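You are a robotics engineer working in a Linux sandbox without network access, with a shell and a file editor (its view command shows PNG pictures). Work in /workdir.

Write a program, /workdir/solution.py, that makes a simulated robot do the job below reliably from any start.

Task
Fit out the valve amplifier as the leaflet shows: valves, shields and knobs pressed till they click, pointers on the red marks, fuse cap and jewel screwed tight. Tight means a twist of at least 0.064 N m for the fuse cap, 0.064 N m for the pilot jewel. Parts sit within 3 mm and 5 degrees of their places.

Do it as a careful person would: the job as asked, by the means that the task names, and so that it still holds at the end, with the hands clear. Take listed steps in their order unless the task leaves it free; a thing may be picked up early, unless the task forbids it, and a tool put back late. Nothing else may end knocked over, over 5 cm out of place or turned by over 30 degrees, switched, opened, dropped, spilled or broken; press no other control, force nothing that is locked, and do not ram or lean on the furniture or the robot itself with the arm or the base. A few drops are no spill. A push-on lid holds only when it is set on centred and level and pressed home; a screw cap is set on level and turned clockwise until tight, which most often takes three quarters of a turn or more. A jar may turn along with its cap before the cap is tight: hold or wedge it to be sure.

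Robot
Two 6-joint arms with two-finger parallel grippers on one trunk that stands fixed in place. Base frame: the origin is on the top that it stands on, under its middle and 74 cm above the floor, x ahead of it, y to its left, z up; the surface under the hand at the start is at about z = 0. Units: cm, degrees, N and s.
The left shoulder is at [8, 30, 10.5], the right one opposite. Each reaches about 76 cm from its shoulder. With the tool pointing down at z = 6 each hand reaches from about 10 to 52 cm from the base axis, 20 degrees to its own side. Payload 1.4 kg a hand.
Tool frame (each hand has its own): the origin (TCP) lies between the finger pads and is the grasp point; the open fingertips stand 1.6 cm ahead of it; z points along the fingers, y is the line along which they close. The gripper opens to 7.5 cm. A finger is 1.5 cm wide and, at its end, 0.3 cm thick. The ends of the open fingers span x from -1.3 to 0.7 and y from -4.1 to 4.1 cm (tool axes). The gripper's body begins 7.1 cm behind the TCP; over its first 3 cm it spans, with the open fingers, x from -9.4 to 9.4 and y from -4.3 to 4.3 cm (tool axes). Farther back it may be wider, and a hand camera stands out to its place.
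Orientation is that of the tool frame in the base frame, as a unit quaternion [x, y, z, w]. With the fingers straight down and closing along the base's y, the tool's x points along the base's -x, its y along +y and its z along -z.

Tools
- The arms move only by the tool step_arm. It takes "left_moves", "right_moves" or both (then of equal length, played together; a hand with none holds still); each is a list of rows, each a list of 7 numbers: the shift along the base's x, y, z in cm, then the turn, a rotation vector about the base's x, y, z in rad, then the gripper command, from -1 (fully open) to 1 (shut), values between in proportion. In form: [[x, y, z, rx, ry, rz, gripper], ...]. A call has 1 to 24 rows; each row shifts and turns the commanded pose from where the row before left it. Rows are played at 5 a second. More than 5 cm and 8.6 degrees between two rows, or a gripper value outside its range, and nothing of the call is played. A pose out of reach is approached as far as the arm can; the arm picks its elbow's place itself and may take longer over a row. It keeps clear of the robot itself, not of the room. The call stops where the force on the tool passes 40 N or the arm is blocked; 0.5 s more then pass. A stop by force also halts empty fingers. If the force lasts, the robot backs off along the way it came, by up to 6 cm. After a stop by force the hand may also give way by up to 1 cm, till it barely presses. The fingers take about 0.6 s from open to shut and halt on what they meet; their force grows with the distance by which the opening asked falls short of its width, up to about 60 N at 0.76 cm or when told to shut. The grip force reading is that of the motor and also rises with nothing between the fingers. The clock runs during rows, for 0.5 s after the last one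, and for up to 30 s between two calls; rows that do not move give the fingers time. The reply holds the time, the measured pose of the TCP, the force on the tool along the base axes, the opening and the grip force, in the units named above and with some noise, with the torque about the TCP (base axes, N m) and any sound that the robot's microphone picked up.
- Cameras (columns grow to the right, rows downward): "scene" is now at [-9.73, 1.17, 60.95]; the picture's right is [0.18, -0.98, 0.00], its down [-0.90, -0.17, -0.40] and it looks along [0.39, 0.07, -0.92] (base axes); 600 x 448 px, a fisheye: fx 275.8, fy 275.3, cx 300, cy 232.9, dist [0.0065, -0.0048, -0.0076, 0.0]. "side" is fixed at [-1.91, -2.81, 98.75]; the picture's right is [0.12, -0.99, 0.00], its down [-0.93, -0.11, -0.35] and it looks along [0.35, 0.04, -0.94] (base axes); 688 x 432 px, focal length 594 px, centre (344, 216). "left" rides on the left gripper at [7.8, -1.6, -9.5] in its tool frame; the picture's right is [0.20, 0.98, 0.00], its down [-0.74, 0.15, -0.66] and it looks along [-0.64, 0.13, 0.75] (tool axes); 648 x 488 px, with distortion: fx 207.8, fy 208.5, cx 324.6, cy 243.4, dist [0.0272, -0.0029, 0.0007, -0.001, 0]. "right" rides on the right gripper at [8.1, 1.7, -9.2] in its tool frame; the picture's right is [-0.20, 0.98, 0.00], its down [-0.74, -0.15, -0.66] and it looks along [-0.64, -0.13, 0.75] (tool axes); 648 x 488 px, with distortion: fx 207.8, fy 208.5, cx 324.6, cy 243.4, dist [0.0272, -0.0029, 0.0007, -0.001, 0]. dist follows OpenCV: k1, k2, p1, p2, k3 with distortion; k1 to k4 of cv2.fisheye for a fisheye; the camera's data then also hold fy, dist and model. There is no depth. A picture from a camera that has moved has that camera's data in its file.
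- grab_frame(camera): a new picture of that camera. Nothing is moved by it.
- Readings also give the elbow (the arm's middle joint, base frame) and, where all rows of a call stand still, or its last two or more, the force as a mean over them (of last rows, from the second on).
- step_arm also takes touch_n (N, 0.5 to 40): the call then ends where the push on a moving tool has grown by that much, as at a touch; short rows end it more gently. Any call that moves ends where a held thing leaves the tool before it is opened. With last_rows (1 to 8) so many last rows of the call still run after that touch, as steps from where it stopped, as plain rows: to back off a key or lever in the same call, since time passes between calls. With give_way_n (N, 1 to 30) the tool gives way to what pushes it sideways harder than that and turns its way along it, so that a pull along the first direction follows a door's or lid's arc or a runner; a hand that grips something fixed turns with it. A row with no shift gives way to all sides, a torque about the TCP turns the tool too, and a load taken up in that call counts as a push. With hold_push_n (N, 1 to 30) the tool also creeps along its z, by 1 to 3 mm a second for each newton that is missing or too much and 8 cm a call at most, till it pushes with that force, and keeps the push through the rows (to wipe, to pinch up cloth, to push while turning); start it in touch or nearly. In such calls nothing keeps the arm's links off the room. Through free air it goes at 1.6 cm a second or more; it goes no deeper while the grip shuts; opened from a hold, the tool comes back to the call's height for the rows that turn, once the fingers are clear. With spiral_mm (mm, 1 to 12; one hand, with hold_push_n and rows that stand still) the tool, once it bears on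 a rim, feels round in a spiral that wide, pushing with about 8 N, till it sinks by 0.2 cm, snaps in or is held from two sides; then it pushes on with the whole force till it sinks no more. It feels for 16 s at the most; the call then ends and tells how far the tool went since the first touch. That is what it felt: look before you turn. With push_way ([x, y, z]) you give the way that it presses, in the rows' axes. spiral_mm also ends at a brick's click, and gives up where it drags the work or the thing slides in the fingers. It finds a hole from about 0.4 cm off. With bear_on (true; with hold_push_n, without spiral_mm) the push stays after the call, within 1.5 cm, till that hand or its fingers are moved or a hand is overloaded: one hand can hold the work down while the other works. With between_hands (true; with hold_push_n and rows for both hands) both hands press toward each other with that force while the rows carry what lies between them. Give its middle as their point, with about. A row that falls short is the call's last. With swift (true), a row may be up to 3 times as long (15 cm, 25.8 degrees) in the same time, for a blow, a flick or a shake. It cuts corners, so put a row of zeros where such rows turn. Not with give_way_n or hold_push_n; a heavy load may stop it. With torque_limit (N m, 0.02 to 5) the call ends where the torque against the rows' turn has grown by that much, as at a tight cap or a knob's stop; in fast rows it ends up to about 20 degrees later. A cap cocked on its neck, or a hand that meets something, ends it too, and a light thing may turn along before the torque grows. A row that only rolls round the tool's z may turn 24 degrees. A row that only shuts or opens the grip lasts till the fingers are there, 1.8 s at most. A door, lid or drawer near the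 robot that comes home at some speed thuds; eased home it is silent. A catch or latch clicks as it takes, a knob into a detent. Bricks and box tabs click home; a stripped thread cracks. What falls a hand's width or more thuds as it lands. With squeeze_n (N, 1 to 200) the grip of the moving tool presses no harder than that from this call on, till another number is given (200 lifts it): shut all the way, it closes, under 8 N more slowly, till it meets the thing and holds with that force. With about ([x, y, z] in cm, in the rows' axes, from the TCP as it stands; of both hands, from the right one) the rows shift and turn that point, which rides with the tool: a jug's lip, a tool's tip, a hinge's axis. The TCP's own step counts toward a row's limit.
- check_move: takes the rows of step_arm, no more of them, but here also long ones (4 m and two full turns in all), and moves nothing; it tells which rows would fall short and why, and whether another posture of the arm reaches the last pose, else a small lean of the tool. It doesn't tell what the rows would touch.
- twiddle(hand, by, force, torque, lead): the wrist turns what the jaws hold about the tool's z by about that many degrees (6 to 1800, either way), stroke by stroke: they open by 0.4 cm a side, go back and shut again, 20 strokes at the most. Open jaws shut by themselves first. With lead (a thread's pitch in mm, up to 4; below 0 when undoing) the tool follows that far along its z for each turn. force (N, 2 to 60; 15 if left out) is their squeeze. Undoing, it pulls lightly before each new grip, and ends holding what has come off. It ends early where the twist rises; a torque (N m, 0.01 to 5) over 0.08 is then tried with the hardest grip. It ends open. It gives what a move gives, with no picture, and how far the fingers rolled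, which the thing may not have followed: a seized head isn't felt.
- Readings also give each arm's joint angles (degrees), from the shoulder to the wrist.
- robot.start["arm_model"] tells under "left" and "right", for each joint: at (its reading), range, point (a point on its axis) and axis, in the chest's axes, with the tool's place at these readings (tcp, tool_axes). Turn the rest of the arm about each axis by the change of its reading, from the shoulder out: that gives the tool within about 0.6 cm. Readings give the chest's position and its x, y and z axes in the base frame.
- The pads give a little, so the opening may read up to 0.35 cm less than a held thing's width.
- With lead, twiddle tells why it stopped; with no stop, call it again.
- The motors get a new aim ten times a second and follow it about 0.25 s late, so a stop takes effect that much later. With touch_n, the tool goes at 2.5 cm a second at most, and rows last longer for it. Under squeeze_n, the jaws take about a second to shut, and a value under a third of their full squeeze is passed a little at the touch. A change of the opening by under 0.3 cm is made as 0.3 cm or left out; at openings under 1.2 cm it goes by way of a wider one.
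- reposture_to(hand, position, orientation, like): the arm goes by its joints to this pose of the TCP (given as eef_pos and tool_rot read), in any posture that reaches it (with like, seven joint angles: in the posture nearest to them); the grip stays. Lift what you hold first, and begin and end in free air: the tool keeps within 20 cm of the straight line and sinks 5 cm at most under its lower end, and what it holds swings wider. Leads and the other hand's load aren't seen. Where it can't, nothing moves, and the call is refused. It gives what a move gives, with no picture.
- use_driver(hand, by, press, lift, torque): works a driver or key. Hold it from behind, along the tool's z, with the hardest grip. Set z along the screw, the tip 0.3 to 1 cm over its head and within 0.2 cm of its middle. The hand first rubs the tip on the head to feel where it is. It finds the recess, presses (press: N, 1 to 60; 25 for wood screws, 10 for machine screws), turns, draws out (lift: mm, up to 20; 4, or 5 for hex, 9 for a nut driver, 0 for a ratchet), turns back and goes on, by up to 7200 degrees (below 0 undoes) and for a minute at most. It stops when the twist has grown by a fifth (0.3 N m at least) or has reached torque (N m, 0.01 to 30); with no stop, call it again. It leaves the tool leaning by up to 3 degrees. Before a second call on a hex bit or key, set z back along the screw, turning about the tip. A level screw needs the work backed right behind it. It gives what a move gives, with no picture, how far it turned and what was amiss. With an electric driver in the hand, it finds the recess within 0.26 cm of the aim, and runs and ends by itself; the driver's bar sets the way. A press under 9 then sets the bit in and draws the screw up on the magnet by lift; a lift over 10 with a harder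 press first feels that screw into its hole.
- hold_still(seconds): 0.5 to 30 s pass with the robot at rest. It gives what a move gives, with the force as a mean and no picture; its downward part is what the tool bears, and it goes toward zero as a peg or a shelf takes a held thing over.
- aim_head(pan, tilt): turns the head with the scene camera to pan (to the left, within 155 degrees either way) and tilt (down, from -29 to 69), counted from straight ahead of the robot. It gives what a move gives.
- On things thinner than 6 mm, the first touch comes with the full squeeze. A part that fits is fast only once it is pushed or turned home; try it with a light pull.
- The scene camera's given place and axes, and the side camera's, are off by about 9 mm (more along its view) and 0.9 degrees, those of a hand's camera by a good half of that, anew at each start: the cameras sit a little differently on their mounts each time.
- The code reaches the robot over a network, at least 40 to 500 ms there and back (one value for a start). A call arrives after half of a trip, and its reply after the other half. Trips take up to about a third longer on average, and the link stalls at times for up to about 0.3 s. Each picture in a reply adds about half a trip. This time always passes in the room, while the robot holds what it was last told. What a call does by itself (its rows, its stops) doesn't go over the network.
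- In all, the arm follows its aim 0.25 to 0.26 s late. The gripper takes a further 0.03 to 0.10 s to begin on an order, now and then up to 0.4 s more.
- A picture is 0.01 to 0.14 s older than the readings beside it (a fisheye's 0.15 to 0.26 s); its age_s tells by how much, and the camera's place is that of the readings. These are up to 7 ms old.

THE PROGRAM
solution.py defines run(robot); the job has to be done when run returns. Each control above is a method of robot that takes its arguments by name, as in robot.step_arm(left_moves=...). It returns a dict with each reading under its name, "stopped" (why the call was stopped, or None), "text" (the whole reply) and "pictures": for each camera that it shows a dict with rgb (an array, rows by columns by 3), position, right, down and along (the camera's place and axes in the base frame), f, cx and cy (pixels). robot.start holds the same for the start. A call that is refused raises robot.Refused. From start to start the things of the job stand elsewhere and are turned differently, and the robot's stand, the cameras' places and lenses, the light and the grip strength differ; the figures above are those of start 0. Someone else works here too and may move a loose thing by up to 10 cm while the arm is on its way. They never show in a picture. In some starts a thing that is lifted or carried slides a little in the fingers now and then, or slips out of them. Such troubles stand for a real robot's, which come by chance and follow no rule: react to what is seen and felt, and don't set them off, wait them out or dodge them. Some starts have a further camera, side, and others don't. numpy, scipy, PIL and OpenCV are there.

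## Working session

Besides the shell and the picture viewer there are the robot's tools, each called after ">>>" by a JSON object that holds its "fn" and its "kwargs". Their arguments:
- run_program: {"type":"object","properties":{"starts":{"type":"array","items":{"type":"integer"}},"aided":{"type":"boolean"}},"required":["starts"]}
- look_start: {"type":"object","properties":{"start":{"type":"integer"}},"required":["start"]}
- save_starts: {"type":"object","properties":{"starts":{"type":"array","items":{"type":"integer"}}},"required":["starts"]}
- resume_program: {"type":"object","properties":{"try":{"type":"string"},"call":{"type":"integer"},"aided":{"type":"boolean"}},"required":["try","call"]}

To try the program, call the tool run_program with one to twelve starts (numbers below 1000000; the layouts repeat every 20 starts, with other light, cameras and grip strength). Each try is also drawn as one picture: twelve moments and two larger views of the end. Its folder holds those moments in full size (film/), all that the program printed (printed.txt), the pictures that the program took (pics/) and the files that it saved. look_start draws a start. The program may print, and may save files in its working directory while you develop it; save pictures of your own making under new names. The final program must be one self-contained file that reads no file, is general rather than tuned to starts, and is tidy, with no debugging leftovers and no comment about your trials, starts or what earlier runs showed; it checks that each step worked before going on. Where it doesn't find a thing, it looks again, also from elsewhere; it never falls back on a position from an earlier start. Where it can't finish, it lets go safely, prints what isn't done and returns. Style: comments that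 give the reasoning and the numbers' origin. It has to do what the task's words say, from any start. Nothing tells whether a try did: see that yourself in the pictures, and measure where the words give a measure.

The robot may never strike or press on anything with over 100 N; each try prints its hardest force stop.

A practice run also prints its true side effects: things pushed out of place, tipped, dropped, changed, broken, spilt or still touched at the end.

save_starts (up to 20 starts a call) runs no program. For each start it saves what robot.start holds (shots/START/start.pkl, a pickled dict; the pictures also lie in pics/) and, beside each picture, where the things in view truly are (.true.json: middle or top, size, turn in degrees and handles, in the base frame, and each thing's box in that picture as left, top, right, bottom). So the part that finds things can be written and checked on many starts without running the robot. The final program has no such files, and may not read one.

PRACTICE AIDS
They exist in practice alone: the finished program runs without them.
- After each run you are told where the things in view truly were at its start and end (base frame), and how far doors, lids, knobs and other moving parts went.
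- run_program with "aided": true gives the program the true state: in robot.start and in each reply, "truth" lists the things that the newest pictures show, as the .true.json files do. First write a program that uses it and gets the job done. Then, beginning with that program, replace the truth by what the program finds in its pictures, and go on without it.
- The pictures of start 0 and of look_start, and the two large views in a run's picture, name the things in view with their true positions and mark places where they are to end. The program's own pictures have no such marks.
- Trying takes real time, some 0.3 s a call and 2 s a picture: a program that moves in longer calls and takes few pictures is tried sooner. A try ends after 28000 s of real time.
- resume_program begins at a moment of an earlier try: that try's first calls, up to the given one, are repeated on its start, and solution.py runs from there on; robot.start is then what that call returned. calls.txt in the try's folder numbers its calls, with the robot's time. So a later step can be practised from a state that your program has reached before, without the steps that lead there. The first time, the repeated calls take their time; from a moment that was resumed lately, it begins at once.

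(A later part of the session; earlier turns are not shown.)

View /workdir/tmp/b.png

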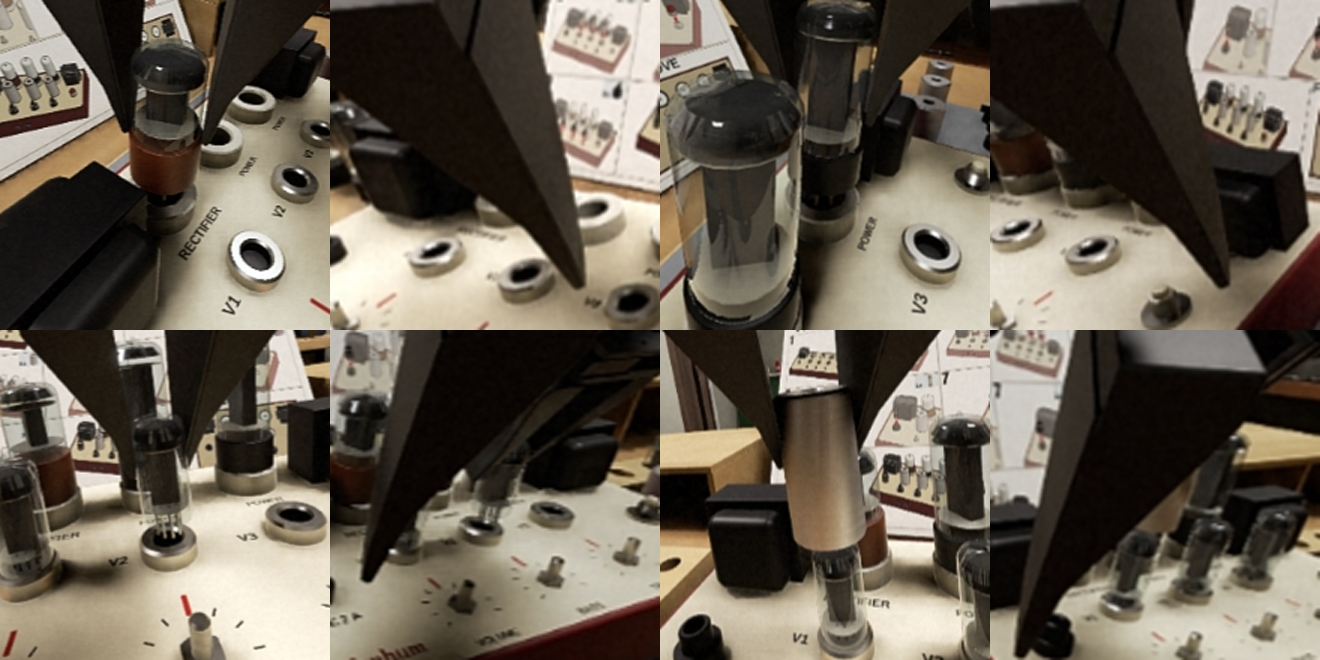

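```bash
cd /workdir && ls -la . dev tmp runs && wc -l dev/*.py
```

```text
.:
total 76
drwxr-xr-x  8 agent agent  4096 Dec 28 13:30 .
drwxr-xr-x 22 root  root   4096 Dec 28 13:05 ..
drwxr-xr-x  2 agent agent  4096 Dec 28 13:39 dev
drwxr-xr-x  2 agent agent  4096 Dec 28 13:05 pics
drwxr-xr-x 10 agent agent  4096 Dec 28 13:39 runs
drwxr-xr-x 22 agent agent  4096 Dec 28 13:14 shots
-rw-r--r--  1 agent agent 40185 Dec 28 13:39 solution.py
drwxr-xr-x  3 agent agent  4096 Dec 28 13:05 start0
drwxr-xr-x  2 agent agent  4096 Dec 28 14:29 tmp

dev:
total 112
drwxr-xr-x 2 agent agent  4096 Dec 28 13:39 .
drwxr-xr-x 8 agent agent  4096 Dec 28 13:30 ..
-rw-r--r-- 1 agent agent  3230 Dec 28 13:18 base0.py
-rw-r--r-- 1 agent agent   363 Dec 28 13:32 build.py
-rw-r--r-- 1 agent agent  1240 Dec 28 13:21 geo.py
-rw-r--r-- 1 agent agent 35080 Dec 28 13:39 lib.py
-rw-r--r-- 1 agent agent  8108 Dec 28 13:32 p1_core.py
-rw-r--r-- 1 agent agent 13094 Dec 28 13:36 p2_panel.py
-rw-r--r-- 1 agent agent 11743 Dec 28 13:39 p4_motion.py
-rw-r--r-- 1 agent agent  1154 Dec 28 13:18 s1.py
-rw-r--r-- 1 agent agent  2365 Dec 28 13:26 s2.py
-rw-r--r-- 1 agent agent  1209 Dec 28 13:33 s3.py
-rw-r--r-- 1 agent agent  5105 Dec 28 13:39 s4.py

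runs:
total 40
drwxr-xr-x 10 agent agent 4096 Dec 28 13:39 .
drwxr-xr-x  8 agent agent 4096 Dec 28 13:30 ..
drwxr-xr-x  3 agent agent 4096 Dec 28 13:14 002_start3
drwxr-xr-x  4 agent agent 4096 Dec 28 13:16 003_start6
drwxr-xr-x  4 agent agent 4096 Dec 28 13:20 004_start6
drwxr-xr-x  4 agent agent 4096 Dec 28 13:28 005_start6
drwxr-xr-x  4 agent agent 4096 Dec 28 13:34 006_start13
drwxr-xr-x  4 agent agent 4096 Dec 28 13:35 006_start15
drwxr-xr-x  4 agent agent 4096 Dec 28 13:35 006_start16
drwxr-xr-x  4 agent agent 4096 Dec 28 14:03 007_start6

tmp:
total 7664
drwxr-xr-x 2 agent agent    4096 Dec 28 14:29 .
drwxr-xr-x 8 agent agent    4096 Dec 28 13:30 ..
-rw-r--r-- 1 agent agent  719442 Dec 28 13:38 a.png
-rw-r--r-- 1 agent agent    1092 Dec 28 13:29 an.py
-rw-r--r-- 1 agent agent    1156 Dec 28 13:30 an2.py
-rw-r--r-- 1 agent agent 1280194 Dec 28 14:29 b.png
-rw-r--r-- 1 agent agent    6504 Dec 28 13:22 ba.pkl
-rw-r--r-- 1 agent agent    3797 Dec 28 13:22 ba.py
-rw-r--r-- 1 agent agent    1400 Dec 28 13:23 c2.py
-rw-r--r-- 1 agent agent    1061 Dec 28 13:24 c3.py
-rw-r--r-- 1 agent agent    2344 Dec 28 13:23 circ.py
-rw-r--r-- 1 agent agent     545 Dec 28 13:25 f.py
-rw-r--r-- 1 agent agent    1511 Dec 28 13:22 fr.py
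-rw-r--r-- 1 agent agent    2292 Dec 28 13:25 id.py
-rw-r--r-- 1 agent agent    1289 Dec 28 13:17 kin.py
-rw-r--r-- 1 agent agent     407 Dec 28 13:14 m.py
-rw-r--r-- 1 agent agent    1858 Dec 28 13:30 mk.py
-rw-r--r-- 1 agent agent     793 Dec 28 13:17 mont.py
-rw-r--r-- 1 agent agent     364 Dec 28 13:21 o.py
-rw-r--r-- 1 agent agent    5630 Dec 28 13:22 pc.pkl
-rw-r--r-- 1 agent agent    5630 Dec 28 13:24 pc2.pkl
-rw-r--r-- 1 agent agent    2120 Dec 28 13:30 print.txt
-rw-r--r-- 1 agent agent 2860277 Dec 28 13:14 side0.png
-rw-r--r-- 1 agent agent 2862708 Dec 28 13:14 side1.png
-rw-r--r-- 1 agent agent     559 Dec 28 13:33 state6.pkl
-rw-r--r-- 1 agent agent    1165 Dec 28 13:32 t1.py
-rw-r--r-- 1 agent agent    2026 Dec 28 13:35 t2.py
-rw-r--r-- 1 agent agent    1227 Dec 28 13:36 t3.py
-rw-r--r-- 1 agent agent    1172 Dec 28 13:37 t4.py
-rw-r--r-- 1 agent agent     783 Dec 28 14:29 v.py
   64 dev/base0.py
    6 dev/build.py
   22 dev/geo.py
  684 dev/lib.py
  192 dev/p1_core.py
  238 dev/p2_panel.py
  232 dev/p4_motion.py
   13 dev/s1.py
   44 dev/s2.py
   20 dev/s3.py
   71 dev/s4.py
 1586 total
```

```bash
cd /workdir && cat dev/p1_core.py
```

```text
import base64
import itertools
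import zlib

import cv2
import numpy as np
from scipy.spatial.transform import Rotation

# ---------------------------------------------------------------------------------------------
# Poses are 4 x 4 matrices, lengths are in cm. The chassis frame has its origin in the middle of
# the panel, x toward the transformers, y to the left and z up.
# ---------------------------------------------------------------------------------------------

UP = np.array([0.0, 0.0, 1.0])
MAT_Z = 1.12    # top of the job board over the table
PANEL_Z = 6.52  # the panel of the chassis, which stands on the job board


class Failed(Exception):
    """A step didn't work; the text tells what is amiss."""


def unit(v):
    return v / (np.linalg.norm(v, axis=-1, keepdims=True) + 1e-12)


def turn(vector):
    return cv2.Rodrigues(np.asarray(vector, float))[0]


def turn_of(rotation):
    return Rotation.from_matrix(rotation[:3, :3]).as_rotvec()


def yaw(degrees):
    return turn(UP * np.radians(degrees))


def wrap(degrees):
    return (degrees + 180) % 360 - 180


def pose(place, rotation=np.eye(3)):
    result = np.eye(4)
    result[:3, :3], result[:3, 3] = rotation, place
    return result


def inverse(frame):
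    return pose(-frame[:3, 3] @ frame[:3, :3], frame[:3, :3].T)


def carry(frame, points):
    return np.asarray(points, float) @ frame[:3, :3].T + frame[:3, 3]


def nudged(frame, step):
    """The frame shifted by step[:3] and turned about its own origin by step[3:], in outer axes."""
    return pose(frame[:3, 3] + step[:3], turn(step[3:]) @ frame[:3, :3])


def step_between(first, second):
    return np.r_[second[:3, 3] - first[:3, 3], turn_of(second[:3, :3] @ first[:3, :3].T)]


def raised(frame, height):
    return pose(frame[:3, 3] + UP * height, frame[:3, :3])


def pointing(tilt, heading):
    """Tool axes with the fingers `tilt` degrees off straight down, toward `heading`, jaws level."""
    return yaw(heading) @ turn([0, -np.radians(tilt), 0]) @ np.diag([-1.0, 1.0, -1.0])


class Arm:
    """Kinematics from robot.start["arm_model"], in degrees. Its third joint is a dummy."""

    JOINTS = [0, 1, 3, 4, 5, 6]

    def __init__(self, start, side):
        model, chest = start["arm_model"][side], np.array(start["chest position"])
        self.at = np.array(model["at"])[self.JOINTS]
        self.low, self.high = np.array(model["range"])[self.JOINTS].T
        self.points = np.array(model["point"])[self.JOINTS] + chest
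        self.axes = unit(np.array(model["axis"])[self.JOINTS])
        axes = Rotation.from_matrix(np.array(model["tool_axes"]).T).as_matrix()
        self.tool = pose(np.array(model["tcp"]) + chest, axes)
        self.foot = self.points[0]

    def chain(self, joints):
        """The tool's pose, and a point on each joint's axis with its direction."""
        frame, points, axes = np.eye(4), [], []
        for point, axis, angle in zip(self.points, self.axes, np.radians(joints - self.at)):
            points.append(frame[:3, :3] @ point + frame[:3, 3])
            axes.append(frame[:3, :3] @ axis)
            rotation = turn(axis * angle)
            frame = frame @ pose(point - rotation @ point, rotation)
        return frame @ self.tool, np.array(points), np.array(axes)

    def forward(self, joints):
        return self.chain(joints)[0]

    def jacobian(self, joints, at):
        """Shift (cm) of the point `at` and turn (rad), for one radian of each joint."""
        _, points, axes = self.chain(joints)
        return np.vstack([np.cross(axes, at - points).T, axes.T])

    def solve(self, goal, joints):
        """Joint angles for a pose, or None. A radian counts as 20 cm, about the hand's length."""
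        weight = np.array([1, 1, 1, 20, 20, 20.0])
        joints = np.array(joints, float)
        for _ in range(25):
            frame, points, axes = self.chain(joints)
            error = step_between(frame, goal) * weight
            if np.abs(error).max() < 2e-3:
                return joints
            slope = np.vstack([np.cross(axes, frame[:3, 3] - points).T, axes.T * 20])
            change = np.linalg.solve(slope.T @ slope + 0.02 * np.eye(6), slope.T @ error)
            joints += np.degrees(change) * min(1, 0.5 / np.abs(change).max())
        return None

    def room(self, joints):
        """Degrees to the nearest joint limit; the stretched elbow (at about 15) counts as one."""
        if joints is None:
            return -90.0
        return min((joints - self.low).min(), (self.high - joints).min(), joints[2] - 22)

    def weight_torques(self, joints):
        """Rough torque (N m) of the links' weight on each joint: it only shapes the sag."""
        frame, points, axes = self.chain(joints)
        middles = [(points[1] + points[2]) / 2, (points[2] + points[3]) / 2,
                   frame[:3, 3] - 11 * frame[:3, 2]]
        newtons = [15, 10, 12]
        return np.array([sum(newtons[k] * np.cross(middles[k] - points[j], -UP) @ axes[j] / 100
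                             for k in range(max(min(j, 3) - 1, 0), 3)) for j in range(6)])


class View:
    """A picture with its lens. `frame` is the camera's pose in the base frame (x right, y down)."""

    def __init__(self, picture):
        self.rgb = np.asarray(picture["rgb"], np.float32)
        self.focal = np.array([picture["f"], picture.get("fy", picture["f"])], float)
        self.centre = np.array([picture["cx"], picture["cy"]], float)
        self.dist = np.array(picture.get("dist", np.zeros(5)), float)
        self.fisheye = picture.get("model") == "fisheye"
        axes = np.array([picture["right"], picture["down"], picture["along"]], float).T
        self.given = pose(picture["position"], Rotation.from_matrix(axes).as_matrix())
        self.frame = self.given
        self.marks = 0  # how many marks of the panel's print placed this view

    def pixels(self, points, frame=None):
        frame = self.frame if frame is None else frame
        local = (np.asarray(points, float) - frame[:3, 3]) @ frame[:3, :3]
        if self.fisheye:
            radius = np.hypot(local[..., 0], local[..., 1]) + 1e-9
            angle = np.arctan2(radius, local[..., 2])
            bent = angle * np.polyval(np.r_[self.dist[::-1], 1], angle ** 2)
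            return local[..., :2] * (bent / radius)[..., None] * self.focal + self.centre
        k1, k2, p1, p2, k3 = self.dist
        depth = np.maximum(local[..., 2], 1e-3)
        x, y = local[..., 0] / depth, local[..., 1] / depth
        r2 = np.minimum(x * x + y * y, 5)  # beyond the picture's corners the polynomial folds back
        gain = 1 + r2 * (k1 + r2 * (k2 + r2 * k3))
        bent = np.stack([x * gain + 2 * p1 * x * y + p2 * (r2 + 2 * x * x),
                         y * gain + p1 * (r2 + 2 * y * y) + 2 * p2 * x * y], -1)
        return bent * self.focal + self.centre

    def pixel_slopes(self, points, frame):
        """Pixels, and how they move with a small step (see nudged) of the camera."""
        pixels = self.pixels(points, frame)
        moved = [self.pixels(points, nudged(frame, step)) for step in 1e-5 * np.eye(6)]
        return pixels, (np.stack(moved, -1) - pixels[..., None]) / 1e-5

    def inside(self, pixels, margin=2):
        size = np.array(self.rgb.shape[1::-1]) - 1
        return ((pixels > margin) & (pixels < size - margin)).all(-1)

    def sample(self, pixels, image=None, how=cv2.INTER_CUBIC):
        """The picture (or an image of its size) at an array of pixels with two leading axes."""
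        where = np.clip(pixels, -10, 5000).astype(np.float32)
        image = self.rgb if image is None else image
        return cv2.remap(image, where, None, how, borderMode=cv2.BORDER_REPLICATE)


def level_grid(x_range, y_range, z, per_cm):
    """Points of a level plane as a map seen from the robot: rows toward -x, columns toward -y."""
    xs = x_range[1] - (np.arange(round((x_range[1] - x_range[0]) * per_cm)) + 0.5) / per_cm
    ys = y_range[1] - (np.arange(round((y_range[1] - y_range[0]) * per_cm)) + 0.5) / per_cm
    return np.stack(np.broadcast_arrays(xs[:, None], ys[None, :], z), -1)
```

```bash
cd /workdir && cut -c1-200 dev/p2_panel.py
```

```text
# ---------------------------------------------------------------------------------------------
# The arms' readings are millimetres and degrees off, so the hand cameras are placed by the
# lettering and dials on the panel, and each such fix teaches a model of the arms' errors.
# ---------------------------------------------------------------------------------------------

# The panel's print from x = 3 to -8 and y = 15 to -15 cm: 16 pixels a cm, 2 bits of ink a pixel.
PRINT_PER_CM = 16
PRINT = np.frombuffer(zlib.decompress(base64.b64decode("""
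@PRINT@
""")), np.uint8)
PRINT = (PRINT[:, None] >> np.array([6, 4, 2, 0]) & 3).reshape(176, 480).astype(np.float32) / 3

# Marks on the print as (x, y, half height, half width). Whole words can be told apart from afar;
# small pieces stay usable where a finger or a part hides their neighbours.
ROWS_Y = (5.8, 0.0, -5.8)
WORDS = ([(2.3, 5.8, 0.4, 1.95), (-4.17, 12.2, 0.5, 1.8), (-4.17, -12.2, 0.5, 1.3),
          (-6.8, 11.85, 0.6, 2.8), (-6.8, -11.95, 0.5, 1.9)]
         + [(2.3, y, 0.4, 1.2) for y in ROWS_Y[1:]]
         + [(-7.55, y, 0.38, 1.35) for y in ROWS_Y]
         + [(-0.4, y + 2.3, 0.45, 0.55) for y in ROWS_Y]
         + [(-3.5, y, 0.8, 1.25) for y in ROWS_Y])
PIECES = ([(2.3, y, 0.4, 0.7) for y in (7.0, 5.8, 4.6, 0.55, -0.55, -5.25, -6.35)]
          + [(-4.17, y, 0.45, 0.9) for y in (13.0, 11.3, -12.2)]
          + [(-6.8, y, 0.55, 0.95) for y in (13.6, 11.85, 10.1, -11.1, -12.8)]
          + [(-7.55, y + side, 0.38, 0.7) for y in ROWS_Y for side in (-0.6, 0.6)]
          + [(-0.4, y + 2.3, 0.42, 0.5) for y in ROWS_Y]
          + [(-3.3, y, 0.65, 0.4) for y in ROWS_Y]
          + [(x, y + side * dy, 0.35, 0.4) for y in ROWS_Y for side in (-1, 1)
             for x, dy in ((-3.87, 0.83), (-4.47, 1.43), (-5.3, 1.65), (-6.13, 1.43))])


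def peak_offset(before, at, after):
    """Where a parabola through three samples has its top, counted from the middle one."""
    return 0.5 * (before - after) / np.minimum(before - 2 * at + after, -1e-9)


def match_print(view, camera, marks, reach, peaks):
    """Looks for marks within `reach` cm of where the camera (in the chassis frame) would see them.

    Gives the marks' numbers, their points on the panel and the pixels where they were found.
    """
    scale, pad = PRINT_PER_CM, int(reach * PRINT_PER_CM) + 1
    edge = (pad + 8) / scale
    grid = level_grid((-8 - edge, 3 + edge), (-15 - edge, 15 + edge), 0, scale)
    pixels = view.pixels(grid, camera)
    green = cv2.GaussianBlur(view.sample(pixels, view.rgb[..., 1].copy()), (0, 0), 0.6)
    # Ink is the share of light missing against the paper nearby, so shadows drop out.
    paper = cv2.morphologyEx(cv2.GaussianBlur(green, (0, 0), 0.8), cv2.MORPH_CLOSE, np.ones((9, 9)))
    ink = np.clip(1 - (green + 4) / (paper + 4), -0.1, 1)
    sheet = cv2.copyMakeBorder(PRINT, *[pad + 8] * 4, cv2.BORDER_CONSTANT)
    taps = np.stack(np.meshgrid(np.arange(-6, 7), np.arange(-6, 7), indexing="ij"), -1)
    found = []
    for number, (x, y, high, wide) in enumerate(marks):
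        row, col = int((3 + edge - x) * scale), int((15 + edge - y) * scale)
        high, wide = int(high * scale), int(wide * scale)
        slope = np.stack([pixels[row + 1, col], pixels[row, col + 1]], 1) - pixels[row, col, :, None]
        coarsest = np.linalg.svd(slope, compute_uv=False)[1] * scale  # pixels a cm
        if not view.inside(pixels[row, col], 4) or coarsest < 2.5:
            continue
        # Blur the print as the camera does: by about 0.7 of its pixels.
        blur = np.exp(-0.5 * np.sum((taps @ slope.T) ** 2, -1) / 0.7 ** 2).astype(np.float32)
        patch = sheet[row - high - 6:row + high + 7, col - wide - 6:col + wide + 7]
        patch = cv2.filter2D(patch, -1, blur / blur.sum())[6:-6, 6:-6]
        area = ink[row - high - pad:row + high + pad + 1, col - wide - pad:col + wide + pad + 1]
        score = cv2.matchTemplate(area, patch, cv2.TM_CCOEFF_NORMED)
        for _ in range(peaks):
            v, u = np.unravel_index(score.argmax(), score.shape)
            if score[v, u] < (0.5 if peaks > 1 else 0.68):
                break
            contrast = area[v:v + 2 * high + 1, u:u + 2 * wide + 1].std() / patch.std()
            if 0 < min(u, v) and max(u, v) < 2 * pad and 0.25 < contrast < 2:
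                shift = np.array([v + peak_offset(*score[v - 1:v + 2, u]) - pad,
                                  u + peak_offset(*score[v, u - 1:u + 2]) - pad, 0]) / scale
                found.append((number, grid[row, col], view.pixels(grid[row, col] - shift, camera)))
            score[max(v - 5, 0):v + 6, max(u - 8, 0):u + 9] = 0
    return [np.array(column) for column in zip(*found)] if found else [np.zeros(0)] * 3


class Calibration:
    """A Kalman filter over both arms' errors and the chassis' place.

    For each arm: joint offsets (rad), sag (rad per N m), the camera's seat on the hand (cm and
    rad, tool axes) and a rest that holds only near the present pose (cm and rad, base axes).
    """

    OFFSET, SAG, SEAT, REST = (slice(6 * k, 6 * k + 6) for k in range(4))
    FIRST = {"left": 0, "right": 24}
    CHASSIS = slice(48, 51)
    REST_SPREAD = np.r_[[0.15] * 3, np.radians([0.35] * 3)]

    def __init__(self, arms, seats):
        self.arms, self.seats = arms, seats
        # The spreads follow the task's figures: 2 to 6 degrees at the tool, 5 mm at the camera.
        spread = np.r_[np.radians([1, 1.5, 1.5, 2, 2, 2]), np.radians([0.1, 0.3, 0.3, 0.5, 0.5, 0.1]),
                       [0.5] * 3, np.radians([0.6] * 3), self.REST_SPREAD]
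        self.state = np.zeros(51)
        self.cover = np.diag(np.r_[spread, spread, 0, 0, 0] ** 2)
        self.last_seen = {}

    def set_chassis(self, x, y, degrees, spread):
        self.state[self.CHASSIS] = x, y, np.radians(degrees)
        self.cover[self.CHASSIS, :] = self.cover[:, self.CHASSIS] = 0
        self.cover[self.CHASSIS, self.CHASSIS] = np.diag([spread, spread, spread / 25]) ** 2

    def chassis(self, state=None):
        x, y, angle = (self.state if state is None else state)[self.CHASSIS]
        return pose([x, y, PANEL_Z], turn(UP * angle))

    def kept(self, side, read):
        """The share of the rest that still holds: it fades over some 8 cm or 25 degrees."""
        step = step_between(self.last_seen.get(side, read), read)
        return np.exp(-np.linalg.norm(step[:3]) / 8 - np.linalg.norm(step[3:]) / 0.45)

    def tool(self, side, read, joints, state=None):
        """The tool's true pose for a reading."""
        own = (self.state if state is None else state)[self.FIRST[side]:]
        arm = self.arms[side]
        error = own[self.OFFSET] + own[self.SAG] * arm.weight_torques(joints)
        true = arm.forward(joints + np.degrees(error)) @ inverse(arm.forward(joints)) @ read
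        return nudged(true, own[self.REST] * self.kept(side, read))

    def seat(self, side, state=None):
        """The camera's true pose in the tool frame."""
        own = (self.state if state is None else state)[self.FIRST[side]:]
        return nudged(self.seats[side], own[self.SEAT])

    def camera(self, side, read, joints, state):
        """The camera's pose in the chassis frame, and its step for a change of the state."""
        tool, chassis = self.tool(side, read, joints, state), self.chassis(state)
        camera, arm = tool @ self.seat(side, state), self.arms[side]
        slope = np.zeros((6, 51))
        own = slope[:, self.FIRST[side]:]
        own[:, self.OFFSET] = arm.jacobian(joints, camera[:3, 3])
        own[:, self.SAG] = own[:, self.OFFSET] * arm.weight_torques(joints)
        own[:, self.SEAT] = np.kron(np.eye(2), tool[:3, :3])
        own[:, self.REST] = np.eye(6)
        own[:3, 21:24] = np.cross(np.eye(3), camera[:3, 3] - tool[:3, 3]).T
        slope[:2, 48:50] = -np.eye(2)
        slope[:, 50] = -np.r_[np.cross(UP, camera[:3, 3] - chassis[:3, 3]), UP]
        return inverse(chassis) @ camera, np.kron(np.eye(2), chassis[:3, :3].T) @ slope

    def updated(self, model, seen, noise, state):
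        """State and covariance after pixels `seen`; model(state) gives pixels and their slopes."""
        for lenience in (8, 4, 2, 2):
            pixels, slope = model(state)
            miss = np.linalg.norm(seen - pixels, axis=1)
            spread = np.repeat(noise ** 2 + (miss / lenience) ** 2 + (miss > 6 * lenience * noise) * 1e4, 2)
            slope = slope.reshape(-1, 51)
            gain = np.linalg.solve(slope @ self.cover @ slope.T + np.diag(spread), slope @ self.cover).T
            state = self.state + gain @ ((seen - pixels).ravel() + slope @ (state - self.state))
        cover = self.cover - gain @ slope @ self.cover
        return state, (cover + cover.T) / 2

    def place(self, view, side, joints):
        """Sets the view's true pose, from the panel's print as far as it is in sight."""
        read = view.given @ inverse(self.seats[side])
        rest = np.arange(51)[self.FIRST[side]:][self.REST]
        fade = np.ones(51)
        fade[rest] = 0.9 * self.kept(side, read)
        self.state, self.cover = self.state * fade, self.cover * np.outer(fade, fade)
        self.cover[rest, rest] += (1 - fade[rest] ** 2) * self.REST_SPREAD ** 2
        self.cover[self.CHASSIS, self.CHASSIS] += np.diag([0.01, 0.01, 0.0004]) ** 2
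        self.last_seen[side] = read

        def model(points):
            def predict(state):
                camera, slope = self.camera(side, read, joints, state)
                pixels, moves = view.pixel_slopes(points, camera)
                return pixels, moves @ slope
            return predict

        state = self.guess_from_words(view, model, self.camera(side, read, joints, self.state)[0])
        for reach in (0.4, 0.25):
            _, points, seen = match_print(view, self.camera(side, read, joints, state)[0], PIECES, reach, 1)
            if len(points) < 4:
                view.marks = 0
                break
            state, cover = self.updated(model(points), seen, 0.25, state)
            view.marks = int((np.linalg.norm(model(points)(state)[0] - seen, axis=1) < 0.8).sum())
        if view.marks >= max(4, 0.6 * len(points)):
            self.state, self.cover = state, cover
        else:
            view.marks = 0
        view.chassis = self.chassis()
        view.frame = view.chassis @ self.camera(side, read, joints, self.state)[0]
        return view

    def learn_fingertips(self, side, views):
        """Ties the camera to the grip, from views with fully open jaws before changing ground.

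        Only the fingers are dark in all of them, so the brightest of each pixel outlines them.
        """
        bright = np.max([cv2.GaussianBlur(view.rgb.mean(2), (0, 0), 0.5) for view in views], 0)
        tips = np.array([[0.6, -3.88, 1.6], [0.6, 3.88, 1.6]])  # the corners toward the camera
        along, across = np.meshgrid(np.arange(-35, 22, 0.2), np.arange(-30, 30, 0.2), indexing="ij")
        seen = []
        for tip in tips:
            end, root = views[0].pixels([tip, tip - [0.6, 0, 3]], self.seat(side))
            way = unit(end - root)
            normal = way[::-1] * [1, -1]
            grey = views[0].sample(end + along[..., None] * way + across[..., None] * normal, bright)
            labels = cv2.connectedComponents(np.uint8(grey < np.percentile(grey, [3, 60]).mean()))[1]
            finger = labels == np.bincount(labels[0], labels[0] > 0).argmax()
            last = along[finger].max()
            seen.append(end + way * last + normal * across[finger & (along > last - 2)].mean())

        def predict(state):
            pixels, moves = views[0].pixel_slopes(tips, self.seat(side, state))
            slope = np.zeros((2, 2, 51))
            slope[..., self.FIRST[side]:][..., self.SEAT] = moves
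            return pixels, slope

        if np.abs(predict(self.state)[0] - seen).max() > 12:
            return False
        self.state, self.cover = self.updated(predict, np.array(seen), 0.4, self.state)
        return True

    def guess_from_words(self, view, model, camera):
        """A first state: the one that three whole words suggest and most others agree with."""
        numbers, points, seen = match_print(view, camera, WORDS, 3.5, 2)
        if len(set(numbers)) < 3:
            return self.state
        pixels, slope = model(points)(self.state)
        flat, miss = slope.reshape(-1, 51), (seen - pixels).ravel()
        joint = flat @ self.cover @ flat.T
        best, best_state = 3.0, self.state
        for trio in itertools.combinations(range(len(points)), 3):
            if len(set(numbers[list(trio)])) < 3:
                continue
            rows = (2 * np.array(trio)[:, None] + [0, 1]).ravel()
            pull = np.linalg.solve(joint[np.ix_(rows, rows)] + 0.7 * np.eye(6), miss[rows])
            left = np.linalg.norm((miss - joint[:, rows] @ pull).reshape(-1, 2), axis=1)
            score = np.exp(-(left / 3) ** 2).sum() - pull @ miss[rows] / 40
            if score > best:
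                best, best_state = score, self.state + self.cover @ flat[rows].T @ pull
        return best_state
```

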